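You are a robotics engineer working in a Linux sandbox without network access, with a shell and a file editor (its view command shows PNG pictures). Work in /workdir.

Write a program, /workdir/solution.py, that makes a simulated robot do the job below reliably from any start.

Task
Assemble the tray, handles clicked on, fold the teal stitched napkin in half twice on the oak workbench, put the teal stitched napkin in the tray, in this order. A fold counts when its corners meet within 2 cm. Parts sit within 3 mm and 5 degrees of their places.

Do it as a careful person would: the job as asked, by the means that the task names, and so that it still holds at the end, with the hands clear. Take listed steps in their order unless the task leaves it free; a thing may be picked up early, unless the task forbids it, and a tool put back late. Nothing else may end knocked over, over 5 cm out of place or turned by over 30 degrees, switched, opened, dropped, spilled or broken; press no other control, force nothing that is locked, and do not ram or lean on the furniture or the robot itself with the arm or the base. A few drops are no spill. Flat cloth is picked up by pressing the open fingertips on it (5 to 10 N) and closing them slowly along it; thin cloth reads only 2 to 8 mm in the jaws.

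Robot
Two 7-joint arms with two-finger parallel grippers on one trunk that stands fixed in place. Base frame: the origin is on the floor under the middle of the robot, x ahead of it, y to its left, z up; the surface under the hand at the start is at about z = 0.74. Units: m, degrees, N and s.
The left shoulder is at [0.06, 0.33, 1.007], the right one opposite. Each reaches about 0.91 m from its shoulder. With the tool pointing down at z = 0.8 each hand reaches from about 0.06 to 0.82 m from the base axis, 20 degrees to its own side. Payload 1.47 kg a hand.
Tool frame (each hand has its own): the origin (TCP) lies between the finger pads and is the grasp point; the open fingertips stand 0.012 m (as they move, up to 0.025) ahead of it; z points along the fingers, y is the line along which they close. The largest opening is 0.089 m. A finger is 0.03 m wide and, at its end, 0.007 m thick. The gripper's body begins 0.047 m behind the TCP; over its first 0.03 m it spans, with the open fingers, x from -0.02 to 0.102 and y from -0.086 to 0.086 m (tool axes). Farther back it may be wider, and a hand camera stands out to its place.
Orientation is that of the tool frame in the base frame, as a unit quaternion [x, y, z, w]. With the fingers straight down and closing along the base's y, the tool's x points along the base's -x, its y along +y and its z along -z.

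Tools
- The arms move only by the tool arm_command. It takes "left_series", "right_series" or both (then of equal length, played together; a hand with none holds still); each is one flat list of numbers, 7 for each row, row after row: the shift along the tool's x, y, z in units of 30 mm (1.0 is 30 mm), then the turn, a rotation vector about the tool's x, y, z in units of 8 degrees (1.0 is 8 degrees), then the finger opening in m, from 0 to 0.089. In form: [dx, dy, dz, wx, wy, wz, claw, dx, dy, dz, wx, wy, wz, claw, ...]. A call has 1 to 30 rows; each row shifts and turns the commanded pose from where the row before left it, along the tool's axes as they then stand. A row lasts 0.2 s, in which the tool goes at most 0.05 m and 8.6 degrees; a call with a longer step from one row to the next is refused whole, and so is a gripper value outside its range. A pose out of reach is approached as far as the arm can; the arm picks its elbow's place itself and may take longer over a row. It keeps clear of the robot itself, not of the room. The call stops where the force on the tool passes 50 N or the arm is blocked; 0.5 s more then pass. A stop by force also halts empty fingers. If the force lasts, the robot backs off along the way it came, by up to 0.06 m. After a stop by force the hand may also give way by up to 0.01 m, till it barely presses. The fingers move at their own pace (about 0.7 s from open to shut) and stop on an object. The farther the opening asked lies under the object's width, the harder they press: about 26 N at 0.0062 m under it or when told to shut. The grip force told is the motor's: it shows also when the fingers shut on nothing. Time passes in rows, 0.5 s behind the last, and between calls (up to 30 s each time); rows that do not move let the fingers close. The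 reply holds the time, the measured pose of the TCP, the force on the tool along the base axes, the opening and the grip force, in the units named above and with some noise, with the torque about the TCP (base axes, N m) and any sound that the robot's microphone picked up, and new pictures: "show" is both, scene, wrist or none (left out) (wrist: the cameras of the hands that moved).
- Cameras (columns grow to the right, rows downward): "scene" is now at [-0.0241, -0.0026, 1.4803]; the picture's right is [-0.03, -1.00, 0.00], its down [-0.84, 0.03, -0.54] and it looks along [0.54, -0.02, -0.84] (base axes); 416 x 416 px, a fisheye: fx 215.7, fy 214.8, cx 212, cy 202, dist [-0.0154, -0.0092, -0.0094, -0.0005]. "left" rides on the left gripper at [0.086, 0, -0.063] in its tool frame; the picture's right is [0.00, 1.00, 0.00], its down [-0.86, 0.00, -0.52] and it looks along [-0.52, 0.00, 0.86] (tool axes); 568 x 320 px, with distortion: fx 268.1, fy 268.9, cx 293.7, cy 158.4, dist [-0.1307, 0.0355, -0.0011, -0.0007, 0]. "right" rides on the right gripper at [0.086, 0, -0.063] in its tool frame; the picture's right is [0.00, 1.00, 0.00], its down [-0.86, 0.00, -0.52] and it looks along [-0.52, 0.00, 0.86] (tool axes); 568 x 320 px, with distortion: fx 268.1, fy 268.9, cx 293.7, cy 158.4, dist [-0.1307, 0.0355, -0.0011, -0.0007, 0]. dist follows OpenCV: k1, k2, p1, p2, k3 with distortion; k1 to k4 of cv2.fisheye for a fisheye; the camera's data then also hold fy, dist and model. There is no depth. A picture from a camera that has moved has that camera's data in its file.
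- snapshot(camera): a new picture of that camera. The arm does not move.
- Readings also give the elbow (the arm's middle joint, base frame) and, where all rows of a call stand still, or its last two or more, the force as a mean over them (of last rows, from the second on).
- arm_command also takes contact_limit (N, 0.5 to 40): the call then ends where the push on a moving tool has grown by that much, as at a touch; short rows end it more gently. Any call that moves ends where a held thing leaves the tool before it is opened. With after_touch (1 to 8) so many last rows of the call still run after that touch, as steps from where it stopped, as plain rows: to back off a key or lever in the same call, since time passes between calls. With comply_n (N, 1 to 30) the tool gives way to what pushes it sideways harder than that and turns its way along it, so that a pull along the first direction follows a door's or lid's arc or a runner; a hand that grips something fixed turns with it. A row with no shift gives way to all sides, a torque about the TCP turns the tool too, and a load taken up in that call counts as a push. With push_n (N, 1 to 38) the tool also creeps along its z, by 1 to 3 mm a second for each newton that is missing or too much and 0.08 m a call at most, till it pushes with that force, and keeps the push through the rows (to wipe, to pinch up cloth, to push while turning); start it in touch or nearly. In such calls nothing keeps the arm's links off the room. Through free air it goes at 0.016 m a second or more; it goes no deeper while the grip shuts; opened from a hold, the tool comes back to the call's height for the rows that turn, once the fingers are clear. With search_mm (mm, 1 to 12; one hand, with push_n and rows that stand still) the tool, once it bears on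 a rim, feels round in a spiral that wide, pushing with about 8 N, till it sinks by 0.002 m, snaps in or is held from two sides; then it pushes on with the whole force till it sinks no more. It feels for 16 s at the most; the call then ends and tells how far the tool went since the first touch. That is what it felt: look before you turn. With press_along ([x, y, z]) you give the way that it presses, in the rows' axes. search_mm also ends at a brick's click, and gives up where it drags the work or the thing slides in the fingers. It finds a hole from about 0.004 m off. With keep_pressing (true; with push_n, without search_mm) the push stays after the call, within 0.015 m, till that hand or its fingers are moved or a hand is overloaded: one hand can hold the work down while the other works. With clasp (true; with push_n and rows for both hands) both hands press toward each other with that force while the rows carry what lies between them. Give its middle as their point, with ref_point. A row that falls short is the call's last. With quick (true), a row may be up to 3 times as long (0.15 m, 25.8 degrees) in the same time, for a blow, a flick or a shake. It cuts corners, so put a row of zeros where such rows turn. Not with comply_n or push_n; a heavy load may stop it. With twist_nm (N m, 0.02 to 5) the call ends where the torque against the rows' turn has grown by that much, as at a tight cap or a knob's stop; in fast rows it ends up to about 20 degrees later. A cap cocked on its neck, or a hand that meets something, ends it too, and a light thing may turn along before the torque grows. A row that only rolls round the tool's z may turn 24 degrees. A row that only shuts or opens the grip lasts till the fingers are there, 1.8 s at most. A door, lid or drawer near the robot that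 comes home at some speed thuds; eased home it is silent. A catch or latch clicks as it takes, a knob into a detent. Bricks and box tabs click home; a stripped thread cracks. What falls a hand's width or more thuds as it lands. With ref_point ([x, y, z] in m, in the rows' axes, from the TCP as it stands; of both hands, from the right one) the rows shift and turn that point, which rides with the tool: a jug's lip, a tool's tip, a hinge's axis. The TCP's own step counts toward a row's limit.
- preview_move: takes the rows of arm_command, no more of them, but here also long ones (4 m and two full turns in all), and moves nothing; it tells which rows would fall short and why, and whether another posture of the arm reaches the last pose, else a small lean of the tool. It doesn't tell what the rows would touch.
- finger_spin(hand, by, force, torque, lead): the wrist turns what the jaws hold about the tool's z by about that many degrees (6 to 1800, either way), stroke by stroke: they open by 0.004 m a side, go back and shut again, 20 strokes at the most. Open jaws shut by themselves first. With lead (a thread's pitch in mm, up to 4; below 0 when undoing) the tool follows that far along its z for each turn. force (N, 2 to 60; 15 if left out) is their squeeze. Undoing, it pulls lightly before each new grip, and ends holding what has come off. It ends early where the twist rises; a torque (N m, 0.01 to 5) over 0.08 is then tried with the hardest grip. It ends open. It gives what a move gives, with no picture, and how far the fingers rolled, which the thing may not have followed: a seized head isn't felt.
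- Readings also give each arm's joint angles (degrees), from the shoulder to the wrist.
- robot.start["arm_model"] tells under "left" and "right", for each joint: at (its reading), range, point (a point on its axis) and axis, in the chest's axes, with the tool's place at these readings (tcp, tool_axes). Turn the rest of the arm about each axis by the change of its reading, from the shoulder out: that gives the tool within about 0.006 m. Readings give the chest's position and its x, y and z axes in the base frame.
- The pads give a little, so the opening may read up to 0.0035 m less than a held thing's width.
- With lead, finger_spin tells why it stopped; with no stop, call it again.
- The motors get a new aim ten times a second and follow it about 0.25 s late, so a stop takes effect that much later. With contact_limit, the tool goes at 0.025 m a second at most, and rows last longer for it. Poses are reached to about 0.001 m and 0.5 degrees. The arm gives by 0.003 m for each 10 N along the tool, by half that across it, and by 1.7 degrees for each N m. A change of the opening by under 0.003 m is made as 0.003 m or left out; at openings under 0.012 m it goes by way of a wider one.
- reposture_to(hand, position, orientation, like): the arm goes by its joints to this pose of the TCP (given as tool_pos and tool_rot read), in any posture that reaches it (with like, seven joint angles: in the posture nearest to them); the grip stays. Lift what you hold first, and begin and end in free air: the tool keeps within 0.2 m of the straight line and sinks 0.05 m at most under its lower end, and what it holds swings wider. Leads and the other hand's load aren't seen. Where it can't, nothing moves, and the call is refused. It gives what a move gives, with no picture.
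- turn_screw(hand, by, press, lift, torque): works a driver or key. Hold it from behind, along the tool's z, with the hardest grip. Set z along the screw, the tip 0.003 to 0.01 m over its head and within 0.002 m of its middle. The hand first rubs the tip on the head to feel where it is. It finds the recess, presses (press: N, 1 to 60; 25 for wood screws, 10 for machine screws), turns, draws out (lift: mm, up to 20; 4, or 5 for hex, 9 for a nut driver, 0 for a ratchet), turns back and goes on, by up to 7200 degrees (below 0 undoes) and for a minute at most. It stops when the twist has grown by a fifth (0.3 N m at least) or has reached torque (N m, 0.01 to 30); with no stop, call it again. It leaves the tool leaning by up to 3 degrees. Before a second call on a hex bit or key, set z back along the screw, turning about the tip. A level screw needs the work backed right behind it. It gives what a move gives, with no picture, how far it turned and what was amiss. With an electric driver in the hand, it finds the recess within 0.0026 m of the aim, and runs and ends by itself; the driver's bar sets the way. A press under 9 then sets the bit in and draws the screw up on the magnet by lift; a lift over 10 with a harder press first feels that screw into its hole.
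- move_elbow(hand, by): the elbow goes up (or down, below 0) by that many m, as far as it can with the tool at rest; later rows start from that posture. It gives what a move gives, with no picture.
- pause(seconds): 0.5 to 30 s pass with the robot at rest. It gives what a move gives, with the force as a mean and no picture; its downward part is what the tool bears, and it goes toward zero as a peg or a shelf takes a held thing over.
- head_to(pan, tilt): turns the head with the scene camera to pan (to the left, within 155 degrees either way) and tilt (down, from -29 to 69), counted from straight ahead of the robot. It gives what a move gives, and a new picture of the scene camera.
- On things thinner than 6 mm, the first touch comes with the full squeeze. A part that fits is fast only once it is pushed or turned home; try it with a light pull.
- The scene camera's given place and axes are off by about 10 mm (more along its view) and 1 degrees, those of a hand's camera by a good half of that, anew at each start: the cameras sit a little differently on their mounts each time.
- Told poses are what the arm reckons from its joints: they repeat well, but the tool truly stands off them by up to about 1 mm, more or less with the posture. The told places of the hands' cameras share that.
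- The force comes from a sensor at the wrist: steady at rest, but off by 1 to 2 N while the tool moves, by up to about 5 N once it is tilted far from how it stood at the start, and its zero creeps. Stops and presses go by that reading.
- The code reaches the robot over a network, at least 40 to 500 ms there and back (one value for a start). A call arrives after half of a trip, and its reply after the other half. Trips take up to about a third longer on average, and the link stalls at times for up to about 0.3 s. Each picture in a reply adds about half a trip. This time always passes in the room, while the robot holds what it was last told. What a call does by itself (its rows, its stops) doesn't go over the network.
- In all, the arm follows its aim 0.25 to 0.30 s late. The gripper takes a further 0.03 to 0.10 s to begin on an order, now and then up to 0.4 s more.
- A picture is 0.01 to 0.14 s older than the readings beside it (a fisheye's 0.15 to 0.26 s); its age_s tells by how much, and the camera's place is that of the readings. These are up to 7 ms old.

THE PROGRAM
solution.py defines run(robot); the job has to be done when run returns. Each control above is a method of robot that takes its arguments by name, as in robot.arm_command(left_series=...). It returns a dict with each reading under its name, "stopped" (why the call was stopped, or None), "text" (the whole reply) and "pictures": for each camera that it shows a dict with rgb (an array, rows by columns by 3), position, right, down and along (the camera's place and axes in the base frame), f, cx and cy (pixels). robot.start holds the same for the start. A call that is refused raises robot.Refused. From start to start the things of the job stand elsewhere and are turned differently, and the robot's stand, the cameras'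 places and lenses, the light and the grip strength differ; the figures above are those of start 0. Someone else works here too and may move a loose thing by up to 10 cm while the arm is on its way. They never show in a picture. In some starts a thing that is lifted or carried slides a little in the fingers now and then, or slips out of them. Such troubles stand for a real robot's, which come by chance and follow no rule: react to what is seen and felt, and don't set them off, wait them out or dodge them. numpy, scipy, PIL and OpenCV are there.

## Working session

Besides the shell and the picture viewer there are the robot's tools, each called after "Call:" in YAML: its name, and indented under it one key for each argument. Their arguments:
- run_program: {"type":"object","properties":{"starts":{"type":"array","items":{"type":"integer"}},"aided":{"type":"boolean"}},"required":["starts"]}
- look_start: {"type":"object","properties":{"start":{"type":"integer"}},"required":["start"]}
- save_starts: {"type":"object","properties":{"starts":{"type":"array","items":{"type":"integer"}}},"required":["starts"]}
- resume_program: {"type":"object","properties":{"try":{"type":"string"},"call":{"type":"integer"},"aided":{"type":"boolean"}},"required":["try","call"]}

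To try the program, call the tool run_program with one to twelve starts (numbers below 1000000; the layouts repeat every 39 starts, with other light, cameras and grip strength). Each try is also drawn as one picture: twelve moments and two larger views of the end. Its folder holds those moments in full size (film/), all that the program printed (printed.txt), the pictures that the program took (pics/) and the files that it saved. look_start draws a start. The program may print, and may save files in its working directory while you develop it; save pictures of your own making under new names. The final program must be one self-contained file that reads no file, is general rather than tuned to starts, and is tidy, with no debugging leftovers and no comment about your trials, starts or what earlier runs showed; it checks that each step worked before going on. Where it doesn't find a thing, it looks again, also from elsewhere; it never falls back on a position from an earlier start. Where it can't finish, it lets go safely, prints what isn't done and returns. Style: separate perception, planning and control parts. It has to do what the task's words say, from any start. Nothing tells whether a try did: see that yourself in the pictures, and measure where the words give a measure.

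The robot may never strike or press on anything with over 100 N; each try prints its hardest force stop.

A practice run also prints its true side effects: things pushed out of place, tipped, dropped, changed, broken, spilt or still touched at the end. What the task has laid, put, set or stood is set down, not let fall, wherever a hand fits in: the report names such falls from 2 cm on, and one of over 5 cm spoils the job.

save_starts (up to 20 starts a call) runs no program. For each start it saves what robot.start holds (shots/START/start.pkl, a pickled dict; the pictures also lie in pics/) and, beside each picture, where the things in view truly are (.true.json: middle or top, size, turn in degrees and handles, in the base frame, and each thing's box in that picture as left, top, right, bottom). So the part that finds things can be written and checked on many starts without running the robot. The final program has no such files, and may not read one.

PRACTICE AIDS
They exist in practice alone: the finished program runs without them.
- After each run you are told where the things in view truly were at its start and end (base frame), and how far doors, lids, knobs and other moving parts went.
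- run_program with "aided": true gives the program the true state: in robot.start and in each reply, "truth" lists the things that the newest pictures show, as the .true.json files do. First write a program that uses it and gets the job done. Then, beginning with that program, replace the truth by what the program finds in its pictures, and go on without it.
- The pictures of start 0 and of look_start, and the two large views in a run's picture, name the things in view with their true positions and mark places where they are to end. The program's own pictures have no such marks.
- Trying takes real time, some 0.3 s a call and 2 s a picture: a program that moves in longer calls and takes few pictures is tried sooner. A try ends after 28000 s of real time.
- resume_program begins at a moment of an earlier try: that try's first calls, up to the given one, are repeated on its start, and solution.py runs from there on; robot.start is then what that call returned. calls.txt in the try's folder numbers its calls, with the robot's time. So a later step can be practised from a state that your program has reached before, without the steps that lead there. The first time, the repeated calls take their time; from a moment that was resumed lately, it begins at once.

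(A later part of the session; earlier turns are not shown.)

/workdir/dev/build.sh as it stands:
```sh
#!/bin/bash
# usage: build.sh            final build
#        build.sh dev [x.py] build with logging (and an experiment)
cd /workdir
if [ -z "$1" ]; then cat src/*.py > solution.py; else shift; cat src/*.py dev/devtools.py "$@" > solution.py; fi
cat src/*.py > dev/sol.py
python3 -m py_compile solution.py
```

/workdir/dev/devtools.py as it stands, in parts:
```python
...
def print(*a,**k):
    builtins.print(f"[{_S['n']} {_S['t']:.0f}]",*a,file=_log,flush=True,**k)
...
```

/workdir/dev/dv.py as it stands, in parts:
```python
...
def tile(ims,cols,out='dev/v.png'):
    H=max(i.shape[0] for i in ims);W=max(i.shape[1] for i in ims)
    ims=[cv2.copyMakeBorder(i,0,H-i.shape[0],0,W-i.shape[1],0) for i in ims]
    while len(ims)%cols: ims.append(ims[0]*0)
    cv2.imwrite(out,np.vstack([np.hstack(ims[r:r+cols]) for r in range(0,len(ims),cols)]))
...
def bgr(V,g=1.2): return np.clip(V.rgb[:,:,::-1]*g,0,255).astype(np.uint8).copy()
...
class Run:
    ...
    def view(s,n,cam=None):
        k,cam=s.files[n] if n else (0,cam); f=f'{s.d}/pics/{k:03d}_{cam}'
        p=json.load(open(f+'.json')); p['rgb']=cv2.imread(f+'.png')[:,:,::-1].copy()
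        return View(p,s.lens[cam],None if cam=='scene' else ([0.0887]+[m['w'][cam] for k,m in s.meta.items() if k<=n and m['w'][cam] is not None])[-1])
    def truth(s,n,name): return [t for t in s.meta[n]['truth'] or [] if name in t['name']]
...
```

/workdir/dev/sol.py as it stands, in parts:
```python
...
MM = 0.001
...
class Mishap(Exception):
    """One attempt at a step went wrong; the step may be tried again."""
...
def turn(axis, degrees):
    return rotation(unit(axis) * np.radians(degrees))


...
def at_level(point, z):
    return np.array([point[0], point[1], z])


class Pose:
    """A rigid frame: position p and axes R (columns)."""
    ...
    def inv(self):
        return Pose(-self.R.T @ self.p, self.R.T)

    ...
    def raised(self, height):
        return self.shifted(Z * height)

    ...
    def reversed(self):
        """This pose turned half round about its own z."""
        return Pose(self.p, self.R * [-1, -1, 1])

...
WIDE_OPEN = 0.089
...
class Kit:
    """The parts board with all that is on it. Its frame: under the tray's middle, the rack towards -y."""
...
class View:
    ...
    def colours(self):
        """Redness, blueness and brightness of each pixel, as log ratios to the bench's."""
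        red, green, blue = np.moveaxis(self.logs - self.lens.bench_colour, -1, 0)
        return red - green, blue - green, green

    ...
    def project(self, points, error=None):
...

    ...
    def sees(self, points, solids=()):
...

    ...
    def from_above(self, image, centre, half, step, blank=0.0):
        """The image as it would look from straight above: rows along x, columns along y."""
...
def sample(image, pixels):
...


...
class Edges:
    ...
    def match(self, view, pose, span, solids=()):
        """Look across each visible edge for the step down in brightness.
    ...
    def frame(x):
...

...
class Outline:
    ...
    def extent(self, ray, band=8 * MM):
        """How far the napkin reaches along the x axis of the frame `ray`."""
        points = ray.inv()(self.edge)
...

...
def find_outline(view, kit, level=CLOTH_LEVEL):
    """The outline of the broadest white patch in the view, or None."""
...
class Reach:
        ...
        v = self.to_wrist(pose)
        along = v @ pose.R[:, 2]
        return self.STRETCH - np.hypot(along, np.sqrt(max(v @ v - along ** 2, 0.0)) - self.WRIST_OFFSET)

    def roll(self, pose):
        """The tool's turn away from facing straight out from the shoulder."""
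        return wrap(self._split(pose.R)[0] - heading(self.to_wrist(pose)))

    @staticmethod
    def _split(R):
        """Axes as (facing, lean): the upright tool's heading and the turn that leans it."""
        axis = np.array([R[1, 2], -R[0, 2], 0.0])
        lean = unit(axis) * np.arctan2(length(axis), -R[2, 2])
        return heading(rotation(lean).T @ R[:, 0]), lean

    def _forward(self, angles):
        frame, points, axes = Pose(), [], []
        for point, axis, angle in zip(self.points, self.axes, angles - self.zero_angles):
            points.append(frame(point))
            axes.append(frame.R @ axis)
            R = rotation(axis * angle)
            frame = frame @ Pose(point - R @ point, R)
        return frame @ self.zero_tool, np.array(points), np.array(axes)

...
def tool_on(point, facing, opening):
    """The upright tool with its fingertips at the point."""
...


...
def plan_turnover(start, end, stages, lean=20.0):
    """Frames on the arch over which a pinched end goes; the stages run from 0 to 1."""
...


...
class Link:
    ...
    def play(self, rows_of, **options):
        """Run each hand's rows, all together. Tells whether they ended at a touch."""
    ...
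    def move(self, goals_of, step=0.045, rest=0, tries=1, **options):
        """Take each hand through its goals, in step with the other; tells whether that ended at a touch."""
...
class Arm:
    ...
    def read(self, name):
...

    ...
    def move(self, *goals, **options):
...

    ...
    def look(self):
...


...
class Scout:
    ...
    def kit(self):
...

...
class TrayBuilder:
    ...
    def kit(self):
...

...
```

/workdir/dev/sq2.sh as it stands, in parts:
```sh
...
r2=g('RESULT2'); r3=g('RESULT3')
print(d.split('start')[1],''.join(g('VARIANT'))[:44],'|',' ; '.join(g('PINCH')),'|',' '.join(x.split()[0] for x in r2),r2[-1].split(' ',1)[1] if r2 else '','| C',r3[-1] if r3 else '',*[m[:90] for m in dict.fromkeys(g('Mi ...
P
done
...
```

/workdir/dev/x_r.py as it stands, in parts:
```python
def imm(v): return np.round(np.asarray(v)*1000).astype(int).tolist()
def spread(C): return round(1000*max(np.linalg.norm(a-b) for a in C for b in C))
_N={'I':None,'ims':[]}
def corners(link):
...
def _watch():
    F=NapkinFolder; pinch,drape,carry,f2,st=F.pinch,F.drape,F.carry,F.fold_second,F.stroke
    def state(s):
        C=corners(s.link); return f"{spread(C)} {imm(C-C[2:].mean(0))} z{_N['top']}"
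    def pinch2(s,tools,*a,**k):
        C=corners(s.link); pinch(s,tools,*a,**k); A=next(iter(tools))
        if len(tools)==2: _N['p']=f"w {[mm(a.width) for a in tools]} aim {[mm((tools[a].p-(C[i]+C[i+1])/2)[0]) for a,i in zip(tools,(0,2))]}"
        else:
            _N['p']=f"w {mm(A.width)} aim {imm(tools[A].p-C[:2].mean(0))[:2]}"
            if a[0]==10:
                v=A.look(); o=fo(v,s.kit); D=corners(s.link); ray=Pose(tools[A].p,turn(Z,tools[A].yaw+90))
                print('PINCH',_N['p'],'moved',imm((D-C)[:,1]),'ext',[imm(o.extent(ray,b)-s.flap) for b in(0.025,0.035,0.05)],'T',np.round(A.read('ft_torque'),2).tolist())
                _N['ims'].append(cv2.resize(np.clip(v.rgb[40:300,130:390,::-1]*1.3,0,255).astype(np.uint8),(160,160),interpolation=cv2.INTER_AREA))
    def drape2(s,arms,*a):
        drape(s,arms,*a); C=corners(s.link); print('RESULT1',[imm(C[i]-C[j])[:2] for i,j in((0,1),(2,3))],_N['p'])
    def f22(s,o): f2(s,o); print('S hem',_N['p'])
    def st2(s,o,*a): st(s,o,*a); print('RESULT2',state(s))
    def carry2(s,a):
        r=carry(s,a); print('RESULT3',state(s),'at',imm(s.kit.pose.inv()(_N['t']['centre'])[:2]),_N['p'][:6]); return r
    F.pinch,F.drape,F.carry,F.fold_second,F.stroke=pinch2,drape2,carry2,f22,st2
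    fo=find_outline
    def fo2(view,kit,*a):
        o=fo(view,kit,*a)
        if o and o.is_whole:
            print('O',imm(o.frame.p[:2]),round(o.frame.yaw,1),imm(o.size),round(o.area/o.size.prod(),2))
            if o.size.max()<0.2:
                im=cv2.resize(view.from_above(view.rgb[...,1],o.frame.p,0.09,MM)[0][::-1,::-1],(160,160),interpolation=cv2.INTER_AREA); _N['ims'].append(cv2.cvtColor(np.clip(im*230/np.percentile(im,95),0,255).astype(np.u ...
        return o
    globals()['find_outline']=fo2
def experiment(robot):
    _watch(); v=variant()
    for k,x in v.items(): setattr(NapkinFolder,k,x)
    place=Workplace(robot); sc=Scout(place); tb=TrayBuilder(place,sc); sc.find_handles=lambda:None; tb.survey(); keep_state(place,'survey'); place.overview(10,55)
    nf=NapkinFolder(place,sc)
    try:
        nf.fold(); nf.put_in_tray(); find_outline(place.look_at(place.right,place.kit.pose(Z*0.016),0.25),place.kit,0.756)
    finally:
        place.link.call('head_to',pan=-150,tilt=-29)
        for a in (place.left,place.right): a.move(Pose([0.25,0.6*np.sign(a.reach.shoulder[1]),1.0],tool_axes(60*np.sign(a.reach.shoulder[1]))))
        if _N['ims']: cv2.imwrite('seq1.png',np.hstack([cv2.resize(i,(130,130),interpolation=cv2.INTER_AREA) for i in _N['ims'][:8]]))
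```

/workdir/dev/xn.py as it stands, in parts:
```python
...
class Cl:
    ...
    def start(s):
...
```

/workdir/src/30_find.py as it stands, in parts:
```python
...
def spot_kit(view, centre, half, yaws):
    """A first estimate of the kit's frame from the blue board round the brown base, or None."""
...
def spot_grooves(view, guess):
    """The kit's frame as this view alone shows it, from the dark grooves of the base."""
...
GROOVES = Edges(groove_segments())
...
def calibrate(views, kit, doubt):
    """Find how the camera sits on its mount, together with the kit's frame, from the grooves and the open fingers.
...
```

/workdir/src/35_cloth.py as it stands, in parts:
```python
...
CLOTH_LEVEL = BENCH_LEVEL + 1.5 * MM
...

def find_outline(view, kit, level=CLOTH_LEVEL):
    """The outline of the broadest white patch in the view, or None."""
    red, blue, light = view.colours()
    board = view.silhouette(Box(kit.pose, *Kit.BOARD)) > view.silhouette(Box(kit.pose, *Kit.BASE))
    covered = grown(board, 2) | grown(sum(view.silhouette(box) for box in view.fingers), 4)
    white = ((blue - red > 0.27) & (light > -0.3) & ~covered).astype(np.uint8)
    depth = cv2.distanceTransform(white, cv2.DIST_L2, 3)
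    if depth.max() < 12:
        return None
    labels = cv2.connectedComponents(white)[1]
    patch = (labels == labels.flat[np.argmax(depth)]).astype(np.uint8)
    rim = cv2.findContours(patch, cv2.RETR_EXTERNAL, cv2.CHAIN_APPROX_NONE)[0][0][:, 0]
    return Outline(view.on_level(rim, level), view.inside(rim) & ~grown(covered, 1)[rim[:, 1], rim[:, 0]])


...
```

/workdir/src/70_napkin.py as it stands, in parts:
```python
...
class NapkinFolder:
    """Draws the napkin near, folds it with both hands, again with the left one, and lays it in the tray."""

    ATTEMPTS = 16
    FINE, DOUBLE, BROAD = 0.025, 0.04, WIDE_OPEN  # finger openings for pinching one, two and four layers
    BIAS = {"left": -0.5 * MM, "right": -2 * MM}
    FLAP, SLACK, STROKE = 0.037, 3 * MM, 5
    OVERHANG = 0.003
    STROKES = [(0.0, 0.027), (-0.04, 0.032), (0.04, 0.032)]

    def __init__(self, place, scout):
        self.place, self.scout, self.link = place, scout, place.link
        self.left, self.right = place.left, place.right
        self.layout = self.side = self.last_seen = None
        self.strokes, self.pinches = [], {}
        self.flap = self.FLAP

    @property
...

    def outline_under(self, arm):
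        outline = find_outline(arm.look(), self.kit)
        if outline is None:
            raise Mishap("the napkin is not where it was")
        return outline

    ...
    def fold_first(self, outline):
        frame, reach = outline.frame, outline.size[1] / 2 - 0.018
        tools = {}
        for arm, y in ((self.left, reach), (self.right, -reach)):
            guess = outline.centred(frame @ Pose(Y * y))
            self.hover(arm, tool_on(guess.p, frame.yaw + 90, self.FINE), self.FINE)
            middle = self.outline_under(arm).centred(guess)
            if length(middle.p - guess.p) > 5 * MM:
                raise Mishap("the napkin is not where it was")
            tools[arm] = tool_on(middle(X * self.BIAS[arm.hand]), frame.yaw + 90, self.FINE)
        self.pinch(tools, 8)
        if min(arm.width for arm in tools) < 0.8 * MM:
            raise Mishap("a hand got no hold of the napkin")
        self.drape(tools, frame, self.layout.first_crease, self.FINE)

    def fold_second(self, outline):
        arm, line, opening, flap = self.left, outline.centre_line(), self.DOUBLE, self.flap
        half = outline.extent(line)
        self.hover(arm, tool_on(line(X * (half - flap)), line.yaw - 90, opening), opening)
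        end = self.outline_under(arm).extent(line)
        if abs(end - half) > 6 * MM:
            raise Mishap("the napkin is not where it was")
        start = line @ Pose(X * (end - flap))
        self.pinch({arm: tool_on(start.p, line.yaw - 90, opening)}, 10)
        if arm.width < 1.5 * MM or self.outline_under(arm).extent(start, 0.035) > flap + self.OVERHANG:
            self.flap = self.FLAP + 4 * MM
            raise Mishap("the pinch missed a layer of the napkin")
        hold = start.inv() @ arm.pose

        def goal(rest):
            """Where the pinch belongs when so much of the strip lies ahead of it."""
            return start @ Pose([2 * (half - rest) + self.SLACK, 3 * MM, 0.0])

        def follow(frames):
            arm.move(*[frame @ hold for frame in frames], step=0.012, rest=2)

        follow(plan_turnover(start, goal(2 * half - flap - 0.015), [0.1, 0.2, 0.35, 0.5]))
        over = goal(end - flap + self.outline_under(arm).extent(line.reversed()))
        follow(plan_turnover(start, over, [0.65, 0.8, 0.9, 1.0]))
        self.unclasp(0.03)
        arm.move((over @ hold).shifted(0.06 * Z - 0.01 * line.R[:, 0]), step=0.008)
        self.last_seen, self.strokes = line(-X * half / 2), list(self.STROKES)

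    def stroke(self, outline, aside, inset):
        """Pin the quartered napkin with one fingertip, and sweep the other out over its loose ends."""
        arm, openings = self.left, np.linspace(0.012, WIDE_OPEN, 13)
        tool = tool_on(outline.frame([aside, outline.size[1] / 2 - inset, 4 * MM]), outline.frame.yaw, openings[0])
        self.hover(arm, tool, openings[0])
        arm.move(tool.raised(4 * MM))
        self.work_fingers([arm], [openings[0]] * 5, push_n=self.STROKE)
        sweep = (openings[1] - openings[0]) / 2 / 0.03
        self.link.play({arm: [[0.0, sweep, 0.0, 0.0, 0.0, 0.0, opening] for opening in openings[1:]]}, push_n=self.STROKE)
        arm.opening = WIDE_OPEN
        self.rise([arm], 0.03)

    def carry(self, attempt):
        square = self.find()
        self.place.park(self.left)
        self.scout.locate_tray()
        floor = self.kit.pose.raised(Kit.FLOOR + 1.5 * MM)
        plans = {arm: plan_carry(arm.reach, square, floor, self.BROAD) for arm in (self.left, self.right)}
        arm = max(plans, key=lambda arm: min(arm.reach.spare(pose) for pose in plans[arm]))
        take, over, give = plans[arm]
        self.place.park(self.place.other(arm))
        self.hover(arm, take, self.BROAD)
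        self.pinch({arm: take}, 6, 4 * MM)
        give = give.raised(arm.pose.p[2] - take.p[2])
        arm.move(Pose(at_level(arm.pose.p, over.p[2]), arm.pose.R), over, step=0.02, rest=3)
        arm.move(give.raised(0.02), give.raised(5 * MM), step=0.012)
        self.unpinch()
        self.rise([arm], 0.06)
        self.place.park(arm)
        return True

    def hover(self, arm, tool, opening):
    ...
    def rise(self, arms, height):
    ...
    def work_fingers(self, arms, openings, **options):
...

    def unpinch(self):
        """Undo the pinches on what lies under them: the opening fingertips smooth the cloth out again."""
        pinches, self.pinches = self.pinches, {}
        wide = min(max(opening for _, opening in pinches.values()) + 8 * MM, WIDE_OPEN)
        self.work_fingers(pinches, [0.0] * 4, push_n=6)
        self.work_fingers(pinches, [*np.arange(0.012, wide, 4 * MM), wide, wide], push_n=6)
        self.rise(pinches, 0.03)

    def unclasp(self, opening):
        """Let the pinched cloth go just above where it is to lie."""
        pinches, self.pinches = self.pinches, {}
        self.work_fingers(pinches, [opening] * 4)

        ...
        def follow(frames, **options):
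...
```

View /workdir/v.png

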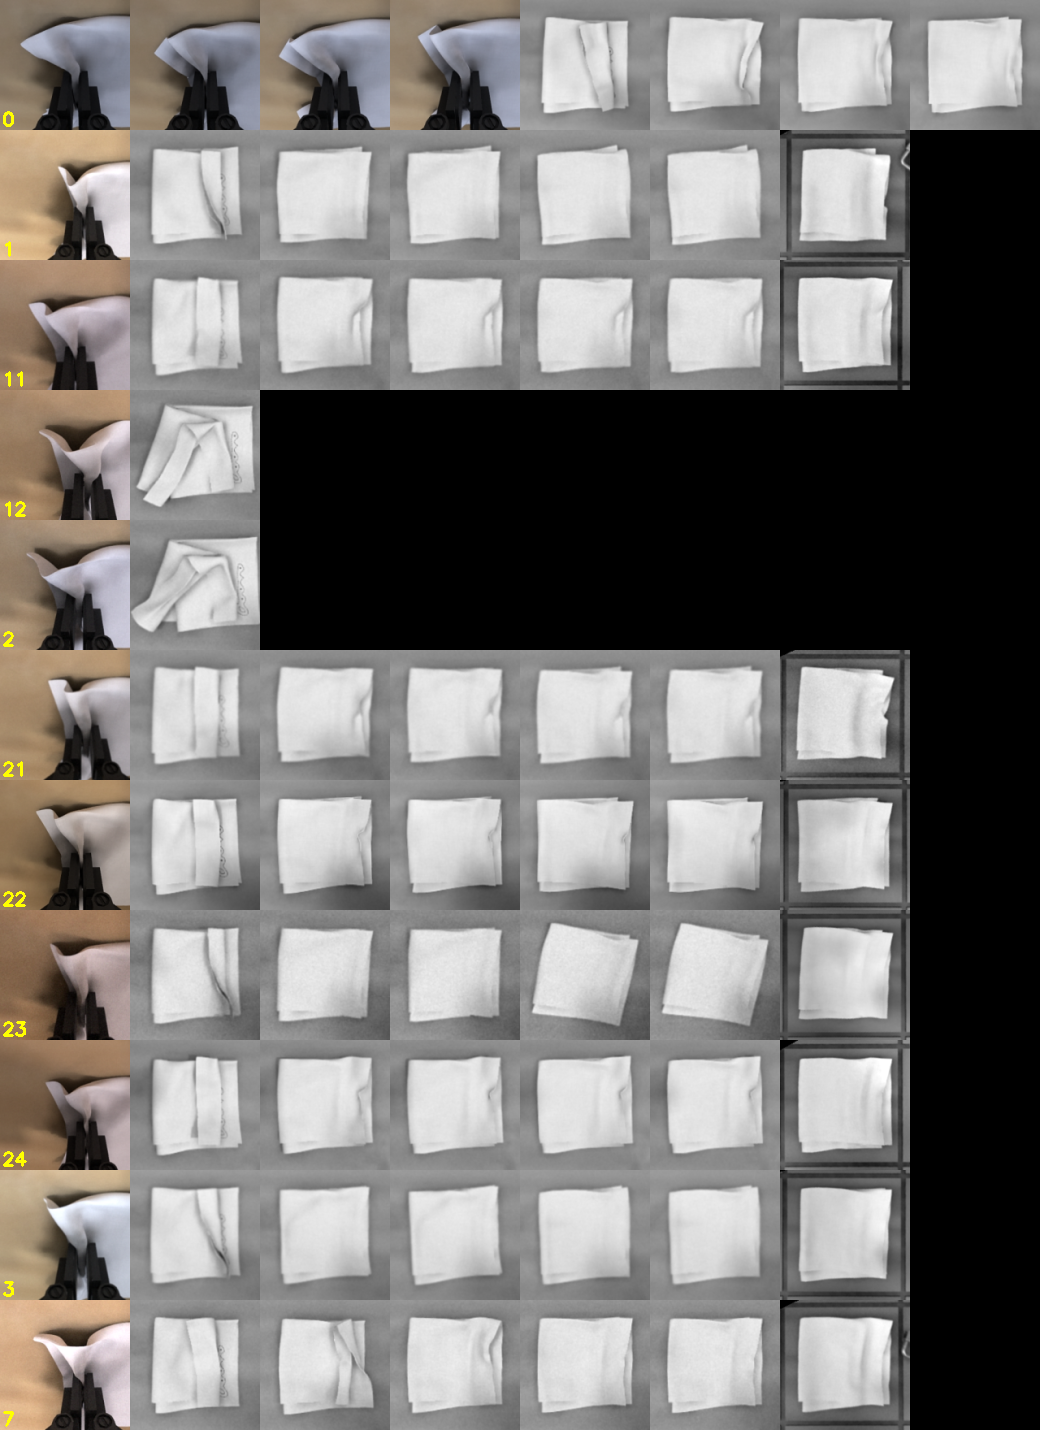

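```bash
cd /workdir && grep -E "calibrate|Mishap" runs/054_start31/log.txt | cut -c1-170; cat > dev/t_a.py <<'E'
exec(open('dev/dv.py').read())
ims=[]
for s in (2,12):
    r=Run(f'054_start{s}')
    ns=[n for n,c in r.pics if c=='left']
    for i,n in enumerate(ns):
        v=r.view(n)
        if v.opening<0.015:
            ks=[ns[i],ns[i+2],ns[i+3]]
            ims+=[bgr(r.view(k),1.2)[:,60:500] for k in ks]
            for k in ks: print(s,k,np.round(np.array(r.truth(k,'teal')[0]['own_corners'])*1000).tolist(),r.view(k).opening)
            break
tile(ims,3,'v2.png')
E
python3 dev/t_a.py
```

```text
[12 24] < calibrate [-46.2, -25.5, 30.0] [-5.22  9.82  6.47] share 0.22 err [-3.5, -5.9, 0.0] true yaw -90.0 tilt 0 yaw -1.35 (0.7s)
[12 24] Mishap: the tray's base was not made out.
[24 50] < calibrate [11.1, -8.4, 28.4] [-0.53  0.13  0.83] share 0.41 err [-0.6, -0.9, -0.2] true yaw -90.0 tilt 0 yaw -0.56 (0.9s)
[24 50] Mishap: the tray's base was not made out.
[34 70] < calibrate [25.7, -46.6, 32.6] [-9.22 -4.46  2.16] share 0.40 err [8.9, -0.4, -0.2] true yaw -90.0 tilt 0 yaw -3.58 (0.9s)
[34 70] Mishap: the tray's base was not made out.
[46 94] < calibrate [24.3, -15.7, 35.3] [-4.22 -4.04 -5.63] share 0.42 err [-7.9, 4.0, -0.3] true yaw -90.0 tilt 0 yaw 6.53 (0.9s)
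[46 94] Mishap: the tray's base was not made out.
2 60 [[330.0, 19.0, 741.0], [344.0, 245.0, 756.0], [341.0, 249.0, 758.0], [330.0, 22.0, 744.0]] 0.0063
2 63 [[331.0, 16.0, 741.0], [351.0, 256.0, 741.0], [344.0, 175.0, 774.0], [331.0, 18.0, 744.0]] 0.0061
2 69 [[331.0, 16.0, 741.0], [349.0, 191.0, 753.0], [334.0, 80.0, 756.0], [331.0, 18.0, 744.0]] 0.0888
12 60 [[382.0, 18.0, 741.0], [391.0, 242.0, 749.0], [388.0, 247.0, 751.0], [380.0, 23.0, 744.0]] 0.0067
12 63 [[382.0, 17.0, 741.0], [415.0, 250.0, 740.0], [399.0, 181.0, 783.0], [379.0, 21.0, 744.0]] 0.0064
12 69 [[382.0, 17.0, 741.0], [375.0, 166.0, 762.0], [381.0, 77.0, 750.0], [379.0, 21.0, 744.0]] 0.089
```

```bash
cd /workdir && cat > dev/t_a.py <<'E'
exec(open('dev/dv.py').read())
out=[]
for d in sorted(glob.glob('runs/05[1-4]_start*')):
    r=Run(d[5:])
    if r.kit is None: continue
    ns=[n for n,c in r.pics if c=='left']; prev=None
    for n in ns:
        v=r.view(n)
        if 0.035<v.opening<0.045: prev=v
        if v.opening<0.015 and v.tool.p[2]>0.8 and prev:
            o=find_outline(prev,r.kit); line=Pose(at_level(prev.tool.p,0.7415),turn(Z,prev.tool.yaw+90)); end=o.extent(line)
            o=find_outline(v,r.kit); e=line.inv()(o.edge)
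            red,blue,light=v.colours(); white=((blue-red>0.27)&(light>-0.6)).astype(np.float32)
            P=line(np.array([[end-x,y,0] for x in np.linspace(0.01,0.05,9) for y in np.linspace(-0.05,0.05,21)]))
            P=P[v.sees(P)]; sh=sample(white,v.project(P)).mean()
            C=np.array(r.truth(n,'teal')[0]['own_corners']); drop=(C[:,2]>0.76).sum()<2
            out.append((round(float(sh),2),d[5:].replace('_start','/'),'DROP' if drop else '',round(v.opening*1000,1))); prev=None
out.sort(); print([o for o in out if o[0]>0.03 or o[2]],len(out))
r=Run('054_start31',None); tile([bgr(r.view(n)) for n,c in r.pics if c=='right'][:4],2,'v.png')
E
python3 dev/t_a.py; grep -E "calibrate" runs/053_start31/log.txt | cut -c1-170; grep -n "def calibrate" -B1 -A32 src/30_find.py;  grep -n "def spot_kit" -A28 src/30_find.py
```

```text
[(0.0, '052/2', 'DROP', 6.7), (0.04, '052/11', '', 2.9), (0.04, '052/22', '', 7.6), (0.04, '053/24', '', 2.9), (0.04, '054/11', '', 2.3), (0.06, '053/2', '', 8.0), (0.08, '051/0', '', 8.1), (0.08, '052/12', '', 2.6), (0.09, '054/22', '', 2.3), (0.1, '054/0', '', 3.2), (0.12, '051/11', '', 3.2), (0.17, '054/2', 'DROP', 6.1), (0.29, '051/11', '', 4.0), (0.34, '051/11', '', 7.2), (0.41, '054/12', 'DROP', 6.4), (0.48, '053/0', 'DROP', 6.7), (0.49, '053/11', 'DROP', 5.9), (0.56, '051/11', '', 5.9)] 46
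[12 24] < calibrate [3.4, 1.6, 9.1] [-0.04  0.3   0.09] share 0.99 err [-0.5, 0.9, 0.2] true yaw -90.0 tilt 0 yaw 0.15 (0.9s)
[20 43] < calibrate [3.0, 1.8, -6.7] [-0.17  0.69  0.4 ] share 0.99 err [-0.5, 1.2, 1.1] true yaw -90.0 tilt 0 yaw 0.15 (0.6s)
78-
79:def calibrate(views, kit, doubt):
80-    """Find how the camera sits on its mount, together with the kit's frame, from the grooves and the open fingers.
81-
82-    `doubt` tells how far off the kit's frame may be in x, y, z (mm) and yaw.
83-    """
84-    lens, solids, pads = views[0].lens, kit.uprights(), Edges(pad_segments(views[0].opening), 0.5 * MM)
85-    scale, x = np.r_[[6 * MM] * 3, [0.012] * 3, np.array(doubt[:3]) * MM, np.radians(doubt[3])], np.zeros(10)
86-
87-    def frame(x):
88-        return kit.pose.nudged(np.r_[x[6:9] * scale[6:9], 0.0, 0.0, x[9] * scale[9]])
89-
90-    def misfit(x):
91-        error = x[:6] * scale[:6]
92-        return np.concatenate([edge_misfit(view, frame(x), match, error) for view, match in zip(views, grooves)]
93-                              + [edge_misfit(view, view.tool, match, error) for view, match in zip(views, fingers)])
94-
95-    grooves, fingers = [GROOVES.match(view, spot_grooves(view, kit.pose), 6) for view in views], []
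96-    x = least_squares(lambda x: np.r_[misfit(x) / 2, x], x, max_nfev=10).x
97-    for span in (8, 5, 3, 2, 1.5):
98-        lens.error = x[:6] * scale[:6]
99-        grooves = [GROOVES.match(view, frame(x), min(span, 5), solids) for view in views]
100-        fingers = [pads.match(view, view.tool, span + 2) for view in views]
101-        x = least_squares(lambda x: np.r_[softened(misfit(x), span / 3) / 0.5, x], x, max_nfev=8).x
102-    lens.error = x[:6] * scale[:6]
103-    return frame(x), (np.abs(misfit(x)) < 1.0).sum() / sum(match[3] for match in grooves + fingers)
104-
105-
106-def free_bench(view, level):
107-    """Points of the bench, each with its distance from whatever is not bare bench."""
108-    red, blue, _ = view.colours()
109-    bare, points = view.from_above(np.hypot(red, blue) < 0.12, np.array([0.5, 0.0, level]), 0.6, 5 * MM)
110-    bare = cv2.medianBlur((bare > 0.5).astype(np.uint8), 3)
111-    return points.reshape(-1, 3), cv2.distanceTransform(bare, cv2.DIST_L2, 5).ravel() * 5 * MM
19:def spot_kit(view, centre, half, yaws):
20-    """A first estimate of the kit's frame from the blue board round the brown base, or None."""
21-    def pattern(points):
22-        off_board = Box(Pose(), *Kit.BOARD).distance(points + Z * 3 * MM)
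23-        base = np.abs(points).max(-1) < 0.098
24-        bare, beyond = (off_board < 0) & ~base, (off_board >= 0) & (off_board < 0.04)
25-        return bare / bare.sum() - 0.5 * base / base.sum() - beyond / beyond.sum()
26-
27-    _, blue, light = view.colours()
28-    board = ramp(blue, 0.08, 0.24) * ramp(light, -1.5, -1.0) * ramp(light, 0.55, 0.3)
29-    score, pose = best_match(view, board, at_level(centre, BENCH_LEVEL + 8 * MM), half, yaws, pattern, 0.42, 4 * MM)
30-    return pose.raised(-8 * MM) if score > 0.3 else None
31-
32-
33-def spot_grooves(view, guess):
34-    """The kit's frame as this view alone shows it, from the dark grooves of the base."""
35-    def pattern(points):
36-        x, y = np.abs(points[..., 0]), np.abs(points[..., 1])
37-        off = np.where(np.minimum(x, y) < 0.075, np.abs(np.maximum(x, y) - Kit.WALL_AT), 1.0)
38-        floor, rim = off < 3 * MM, (off > 4 * MM) & (off < 10 * MM)
39-        return floor / floor.sum() - rim / rim.sum()
40-
41-    size = int(14 * MM * view.pixels_per_metre(guess.p)) | 1
42-    dark = cv2.morphologyEx(view.logs[..., 0], cv2.MORPH_BLACKHAT, np.ones((size, size)))
43-    yaws = guess.yaw + np.arange(-7.5, 8, 1.5)
44-    return best_match(view, np.minimum(dark, 0.5), guess(Z * Kit.FLOOR), 0.05, yaws, pattern, 0.105, MM)[1].raised(-Kit.FLOOR)
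45-
46-
47-def groove_segments():
```

View /workdir/v.png

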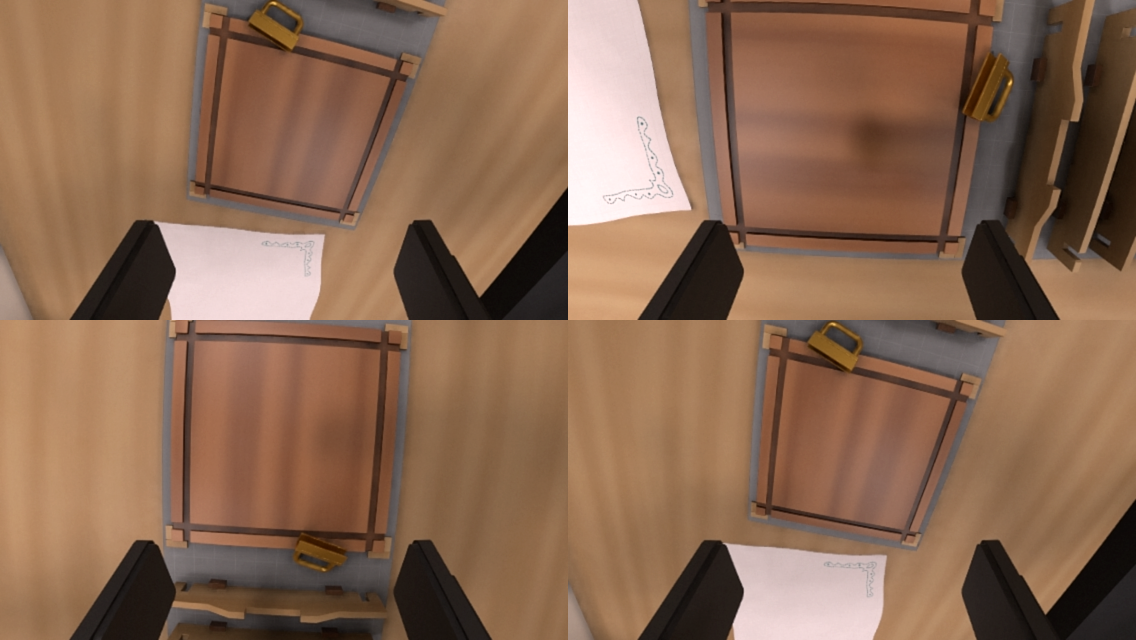

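```bash
cd /workdir && sed -n 1,18p src/30_find.py; sed -n 47,78p src/30_find.py; cat > dev/t_c.py <<'E'
exec(open('dev/dv.py').read())
for run in ('053','054'):
    r=Run(run+'_start31',None); sc=[n for n,c in r.pics if c=='scene']; v=r.view(sc[1])
    pose=spot_kit(v,np.array([0.68,-0.05,0]),0.3,np.arange(-180,180,4.)); print(run,pose.p,pose.yaw)
    for n in [n for n,c in r.pics if c=='right'][:3]:
        g=spot_grooves(r.view(n),pose); print('  ',n,g.p*1000,g.yaw)
E
python3 dev/t_c.py
```

```text
# ======================================================================================
# Perception: the kit and its sides
# ======================================================================================
def best_match(view, image, centre, half, yaws, pattern, reach, step):
    """Where, within `half` of the centre, a flat pattern fits the image best; gives its score and frame."""
    seen, points = view.from_above(image, centre, half + reach, step)
    ticks = np.arange(-reach, reach + step / 2, step)
    grid = ticks[:, None, None] * X + ticks[None, :, None] * Y
    fits = []
    for yaw in yaws:
        scores = cv2.matchTemplate(seen, pattern(grid @ turn(Z, yaw)).astype(np.float32), cv2.TM_CCORR)
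        row, column = np.array(np.unravel_index(np.argmax(scores), scores.shape)) + len(ticks) // 2
        fits.append((scores.max(), Pose(points[row, column], turn(Z, yaw))))
    return max(fits, key=lambda fit: fit[0])


def groove_segments():
    for at, rim in itertools.product((-83, 83), (-1, 1)):
        yield (-76, at + 3.25 * rim, 14), (76, at + 3.25 * rim, 14), (0, -rim, 0)
        yield (at + 3.25 * rim, -76, 14), (at + 3.25 * rim, 76, 14), (-rim, 0, 0)


def top_segments(kind):
    """The rim of a side's upper face."""
    if kind == "plain side":
        runs, ends = [(0, 34, 78.5, 34), (87.5, 34, 97, 34)], [(79.7, 1), (86.3, -1), (98, 1)]
    else:
        runs, ends = [(0, 34, 21, 34), (24, 42, 34, 42), (60, 34, 97, 34)], [(98, 1)]
    for way in (-1, 1):
        for (x0, z0, x1, z1), rim in itertools.product(runs, (-1, 1)):
            yield (way * x0, 3 * rim, z0), (way * x1, 3 * rim, z1), (0, rim, 0)
        for x, out in ends:
            yield (way * x, -1.5, 34), (way * x, 1.5, 34), (way * out, 0, 0)
        if kind == "notched side":
            yield (way * 22.5, -1.5, 42), (way * 22.5, 1.5, 42), (-way, 0, 0)


def pad_segments(opening, rear=-14.7, tip=10.0):
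    """The rims of the wide-open finger pads that stand out against the bench."""
    for y in (-opening / 2 / MM, opening / 2 / MM):
        yield (rear, y, -9), (rear, y, 6), (1, 0, 0)
        yield (-10, y, tip), (9, y, tip), (0, 0, -1)


GROOVES = Edges(groove_segments())
SIDE_TOPS = {kind: Edges(top_segments(kind)) for kind in ("plain side", "notched side")}


053 [ 0.64 -0.08  0.74] 0.0
   8 [644. -75. 740.] 0.0
   10 [643. -64. 740.] 0.0
   12 [635. -68. 740.] 0.0
054 [ 0.64 -0.08  0.74] 0.0
   8 [644. -75. 740.] 0.0
   10 [ 644. -126.  740.] 0.0
   12 [634. -68. 740.] 0.0
```

```bash
cd /workdir && python3 - <<'E'
p='src/30_find.py'; s=open(p).read()
s=s.replace("def spot_grooves(view, guess):","def spot_grooves(view, guess, half):")
s=s.replace("guess(Z * Kit.FLOOR), 0.05, yaws","guess(Z * Kit.FLOOR), half, yaws")
s=s.replace("""    grooves, fingers = [GROOVES.match(view, spot_grooves(view, kit.pose), 6) for view in views], []
""","""    lens.error = np.zeros(6)
    guess = spot_grooves(views[0], kit.pose, 0.04)
    grooves, fingers = [GROOVES.match(view, spot_grooves(view, guess, 0.028), 6) for view in views], []
""")
open(p,'w').write(s)
E
dev/build.sh dev dev/x_r.py; cat > dev/t_c.py <<'E'
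exec(open('dev/dv.py').read())
out=[];worst=0
for d in sorted(glob.glob('runs/05[1-4]_start*')+glob.glob('runs/038_start*')):
    r=Run(d[5:],None); sc=[n for n,c in r.pics if c=='scene']; v=r.view(sc[1])
    pose=spot_kit(v,np.array([0.68,-0.05,0]),0.3,np.arange(-180,180,4.))
    vs=[r.view(n) for n,c in r.pics if c=='right'][:3]; g0=spot_grooves(vs[0],pose,0.04)
    a=np.abs(g0.p-pose.p).max(); b=max(np.abs(spot_grooves(v,g0,0.028).p-g0.p).max() for v in vs)
    p,sh=calibrate(vs,Kit(pose),(30,30,.25,5))
    vs=[r.view(n) for n,c in r.pics if c=='left'][:2]
    sh2=calibrate(vs,Kit(p),(.3,.3,.1,.1))[1] if len(vs)==2 else 1
    c=max(np.abs(spot_grooves(v,p,0.04).p-p.p).max() for v in vs) if vs else 0
    out.append((round(a*1000),round(b*1000),round(sh,2),round(sh2,2)))
out=np.array(out); print(out.max(0),out.min(0),len(out))
E
python3 dev/t_c.py; cat > dev/t_a.py <<'E'
exec(open('dev/dv.py').read())
ims=[]
for d in ('054/2','054/12','052/2','051/11','054/0','054/22'):
    r=Run(d.replace('/','_start'))
    for n in [n for n,c in r.pics if c=='left']:
        v=r.view(n)
        if v.opening<0.015 and v.tool.p[2]>0.8:
            im=bgr(v,1.3)[:,40:420].copy(); cv2.putText(im,d,(3,20),0,0.6,(0,0,255),2); ims.append(im); break
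tile(ims,3,'v.png')
E
python3 dev/t_a.py
```

```text
[21. 23.  1.  1.] [5.   2.   0.97 0.77] 52
```

View /workdir/v.png

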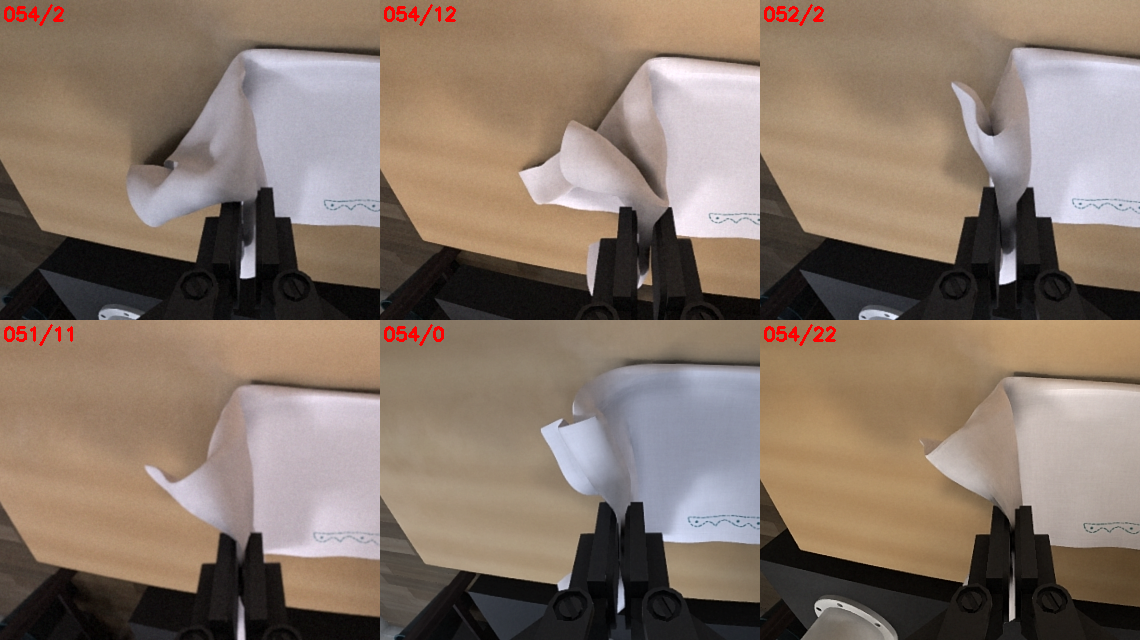

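```bash
cd /workdir && python3 - <<'E'
p='src/35_cloth.py'; s=open(p).read()
s=s.replace('''def find_outline(view, kit, level=CLOTH_LEVEL):
    """The outline of the broadest white patch in the view, or None."""
    red, blue, light = view.colours()
''','''def cloth_mask(view, shade=0.3):
    red, blue, light = view.colours()
    return (blue - red > 0.27) & (light > -shade)


def cloth_share(view, points):
    """How many of these points the napkin covers in the view."""
    return sample(cloth_mask(view, 0.6).astype(np.float32), view.project(points)).mean()


def find_outline(view, kit, level=CLOTH_LEVEL):
    """The outline of the broadest white patch in the view, or None."""
''')
s=s.replace("white = ((blue - red > 0.27) & (light > -0.3) & ~covered)","white = (cloth_mask(view) & ~covered)")
open(p,'w').write(s)

p='src/70_napkin.py'; s=open(p).read()
s=s.replace("FINE, DOUBLE, BROAD = 0.025, 0.04, WIDE_OPEN","FINE, DOUBLE, BROAD = 0.025, 0.052, WIDE_OPEN")
s=s.replace("FLAP, SLACK, STROKE = 0.037, 3 * MM, 5","FLAP, SLACK, STROKE = 0.036, 4.5 * MM, 5")
s=s.replace("    OVERHANG = 0.003\n","").replace("        self.flap = self.FLAP\n","").replace("self.DOUBLE, self.flap","self.DOUBLE, self.FLAP")
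s=s.replace("+ self.SLACK, 3 * MM, 0.0]","+ self.SLACK, 2 * MM, 0.0]")
s=s.replace("""        if arm.width < 1.5 * MM or self.outline_under(arm).extent(start, 0.035) > flap + self.OVERHANG:
            self.flap = self.FLAP + 4 * MM
            raise Mishap("the pinch missed a layer of the napkin")
""","")
s=s.replace("""        follow(plan_turnover(start, goal(2 * half - flap - 0.015), [0.1, 0.2, 0.35, 0.5]))
        over = goal(end - flap + self.outline_under(arm).extent(line.reversed()))
""","""        rising = plan_turnover(start, goal(2 * half - flap - opening / 2), [0.1, 0.2, 0.35, 0.5])
        follow(rising)
        view = arm.look()
        if self.is_left_behind(view, line @ Pose(X * end)):
            follow([*rising[::-1], start.raised(3 * MM)])
            self.unpinch(drift=-0.6)
            raise Mishap("a layer of the napkin stayed behind")
        over = goal(end - flap + self.outline_in(view).extent(line.reversed()))
""")
s=s.replace('''    def outline_under(self, arm):
        outline = find_outline(arm.look(), self.kit)
''','''    @staticmethod
    def is_left_behind(view, end):
        """Whether cloth still lies where the near half of a lifted end lay."""
        return cloth_share(view, end(np.mgrid[-0.06:-0.02:9j, 0.01:0.06:11j, 0:0:1j].reshape(3, -1).T)) > 0.12

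    def outline_in(self, view):
        outline = find_outline(view, self.kit)
''')
s=s.replace("self.outline_under(arm)","self.outline_in(arm.look())")
a=s.index("    def stroke"); b=s.index("    def carry")
s=s[:a]+'''    def stroke(self, outline, aside, inset):
        """Pin the quartered napkin near its crease with one fingertip, and sweep the other out over its loose ends."""
        arm, opening = self.left, 0.012
        tool = tool_on(outline.frame([aside, outline.size[1] / 2 - inset, 4 * MM]), outline.frame.yaw, opening)
        self.hover(arm, tool, opening)
        arm.move(tool.raised(4 * MM))
        self.spread([arm], WIDE_OPEN, 0.5, 6 * MM)

'''+s[b:]
a=s.index("    def unpinch"); b=s.index("    def unclasp")
s=s[:a]+'''    def spread(self, arms, wide, drift, pace):
        """Press the fingertips down, open them, and lift them; the tool drifts along its y by a share of the opening."""
        openings = np.linspace(0.012, wide, int((wide - 0.012) / pace) + 2)
        self.work_fingers(arms, [next(iter(arms)).opening] * 5, push_n=self.STROKE)
        shift = drift * (openings[1] - openings[0]) / 0.03
        rows = [[0.0, shift, 0.0, 0.0, 0.0, 0.0, opening] for opening in openings[1:]] + [[0.0] * 6 + [wide]]
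        self.link.play({arm: rows for arm in arms}, push_n=self.STROKE)
        for arm in arms:
            arm.opening = wide
        self.rise(arms, 0.03)

    def unpinch(self, drift=0.0):
        """Undo the pinches on what lies under them: the opening fingertips smooth the cloth out again."""
        pinches, self.pinches = self.pinches, {}
        self.spread(pinches, min(max(opening for _, opening in pinches.values()) + 0.02, WIDE_OPEN), drift, 4 * MM)

'''+s[b:]
open(p,'w').write(s)
p='dev/x_r.py'; s=open(p).read()
a=s.index("            if a[0]==10:"); b=s.index("    def drape2")
s=s[:a]+s[b:]
s=s.replace("    fo=find_outline\n","""    fo=find_outline; lb=F.is_left_behind; _N['k']=0
    def lb2(s,view,end):
        sh=cloth_share(view, end(np.mgrid[-0.06:-0.02:9j, 0.01:0.06:11j, 0:0:1j].reshape(3, -1).T)); C=corners(s.link); _N['k']+=1
        print('PINCH',f"{s.left.width*1000:.1f}/{sh:.2f}/{imm(C[:2,2].min()-0.74)}")
        return lb(view,end) or _N['k']<=F.DRY
    F.is_left_behind=lb2; F.DRY=0
""")
s=s.replace("            if o.size.max()<0.2:\n                im=cv2.resize(view.from_above(view.rgb[...,1],o.frame.p,0.09,MM)","            if o.size.min()<0.2:\n                im=cv2.resize(view.from_above(view.rgb[...,1],o.frame.p+Y*0.05*(o.size.max()>0.2),0.09,MM)")
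s=s.replace("if o and o.is_whole:","if o and o.is_whole and view.opening>0.08:")
s=s.replace("_N['ims'][:8]","_N['ims'][:-2][:9]+_N['ims'][-1:]").replace("(130,130)","(120,120)")
open(p,'w').write(s)
p='dev/sq2.sh'; s=open(p).read()
s=s.replace("' ; '.join(g('PINCH'))","' '.join(g('PINCH'))").replace("g('Mishap:')+","[m for m in g('Mishap:') if 'behind' not in m]+")
open(p,'w').write(s)
E
dev/build.sh dev dev/x_r.py && cat > dev/t_a.py <<'E'
exec(open('dev/dv.py').read())
out=[]
for d in sorted(glob.glob('runs/05[1-4]_start*')):
    r=Run(d[5:])
    if r.kit is None: continue
    ns=[n for n,c in r.pics if c=='left']; prev=None
    for n in ns:
        v=r.view(n)
        if 0.035<v.opening<0.045: prev=v
        if v.opening<0.015 and v.tool.p[2]>0.8 and prev:
            o=find_outline(prev,r.kit); line=Pose(at_level(prev.tool.p,0.7415),turn(Z,prev.tool.yaw+90)); end=line@Pose(X*o.extent(line))
            sh=cloth_share(v, end(np.mgrid[-0.06:-0.02:9j, 0.01:0.06:11j, 0:0:1j].reshape(3, -1).T))
            C=np.array(r.truth(n,'teal')[0]['own_corners']); drop=(C[:,2]>0.745).sum()<2
            out.append((round(float(sh),2),d[5:].replace('_start','/'),'DROP' if drop else '')); prev=None
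out.sort(); print([o for o in out if o[0]>0.01 or o[2]],len(out))
E
python3 dev/t_a.py; for i in 1 2 3 4; do printf 'DRY=3\nDRY=3,DOUBLE=0.06,FLAP=0.04\nDRY=1\n'; done > dev/queue.txt
```

```text
[(0.02, '051/24', ''), (0.02, '052/22', ''), (0.02, '053/31', ''), (0.02, '054/3', ''), (0.03, '053/2', ''), (0.06, '052/11', ''), (0.07, '051/0', ''), (0.09, '053/24', ''), (0.1, '054/11', ''), (0.13, '054/22', ''), (0.14, '054/0', ''), (0.18, '052/12', ''), (0.36, '051/11', ''), (0.44, '051/11', ''), (0.57, '054/2', 'DROP'), (0.61, '051/11', ''), (0.83, '054/12', 'DROP'), (0.89, '051/11', ''), (0.95, '053/0', 'DROP'), (0.97, '053/11', 'DROP')] 46
```

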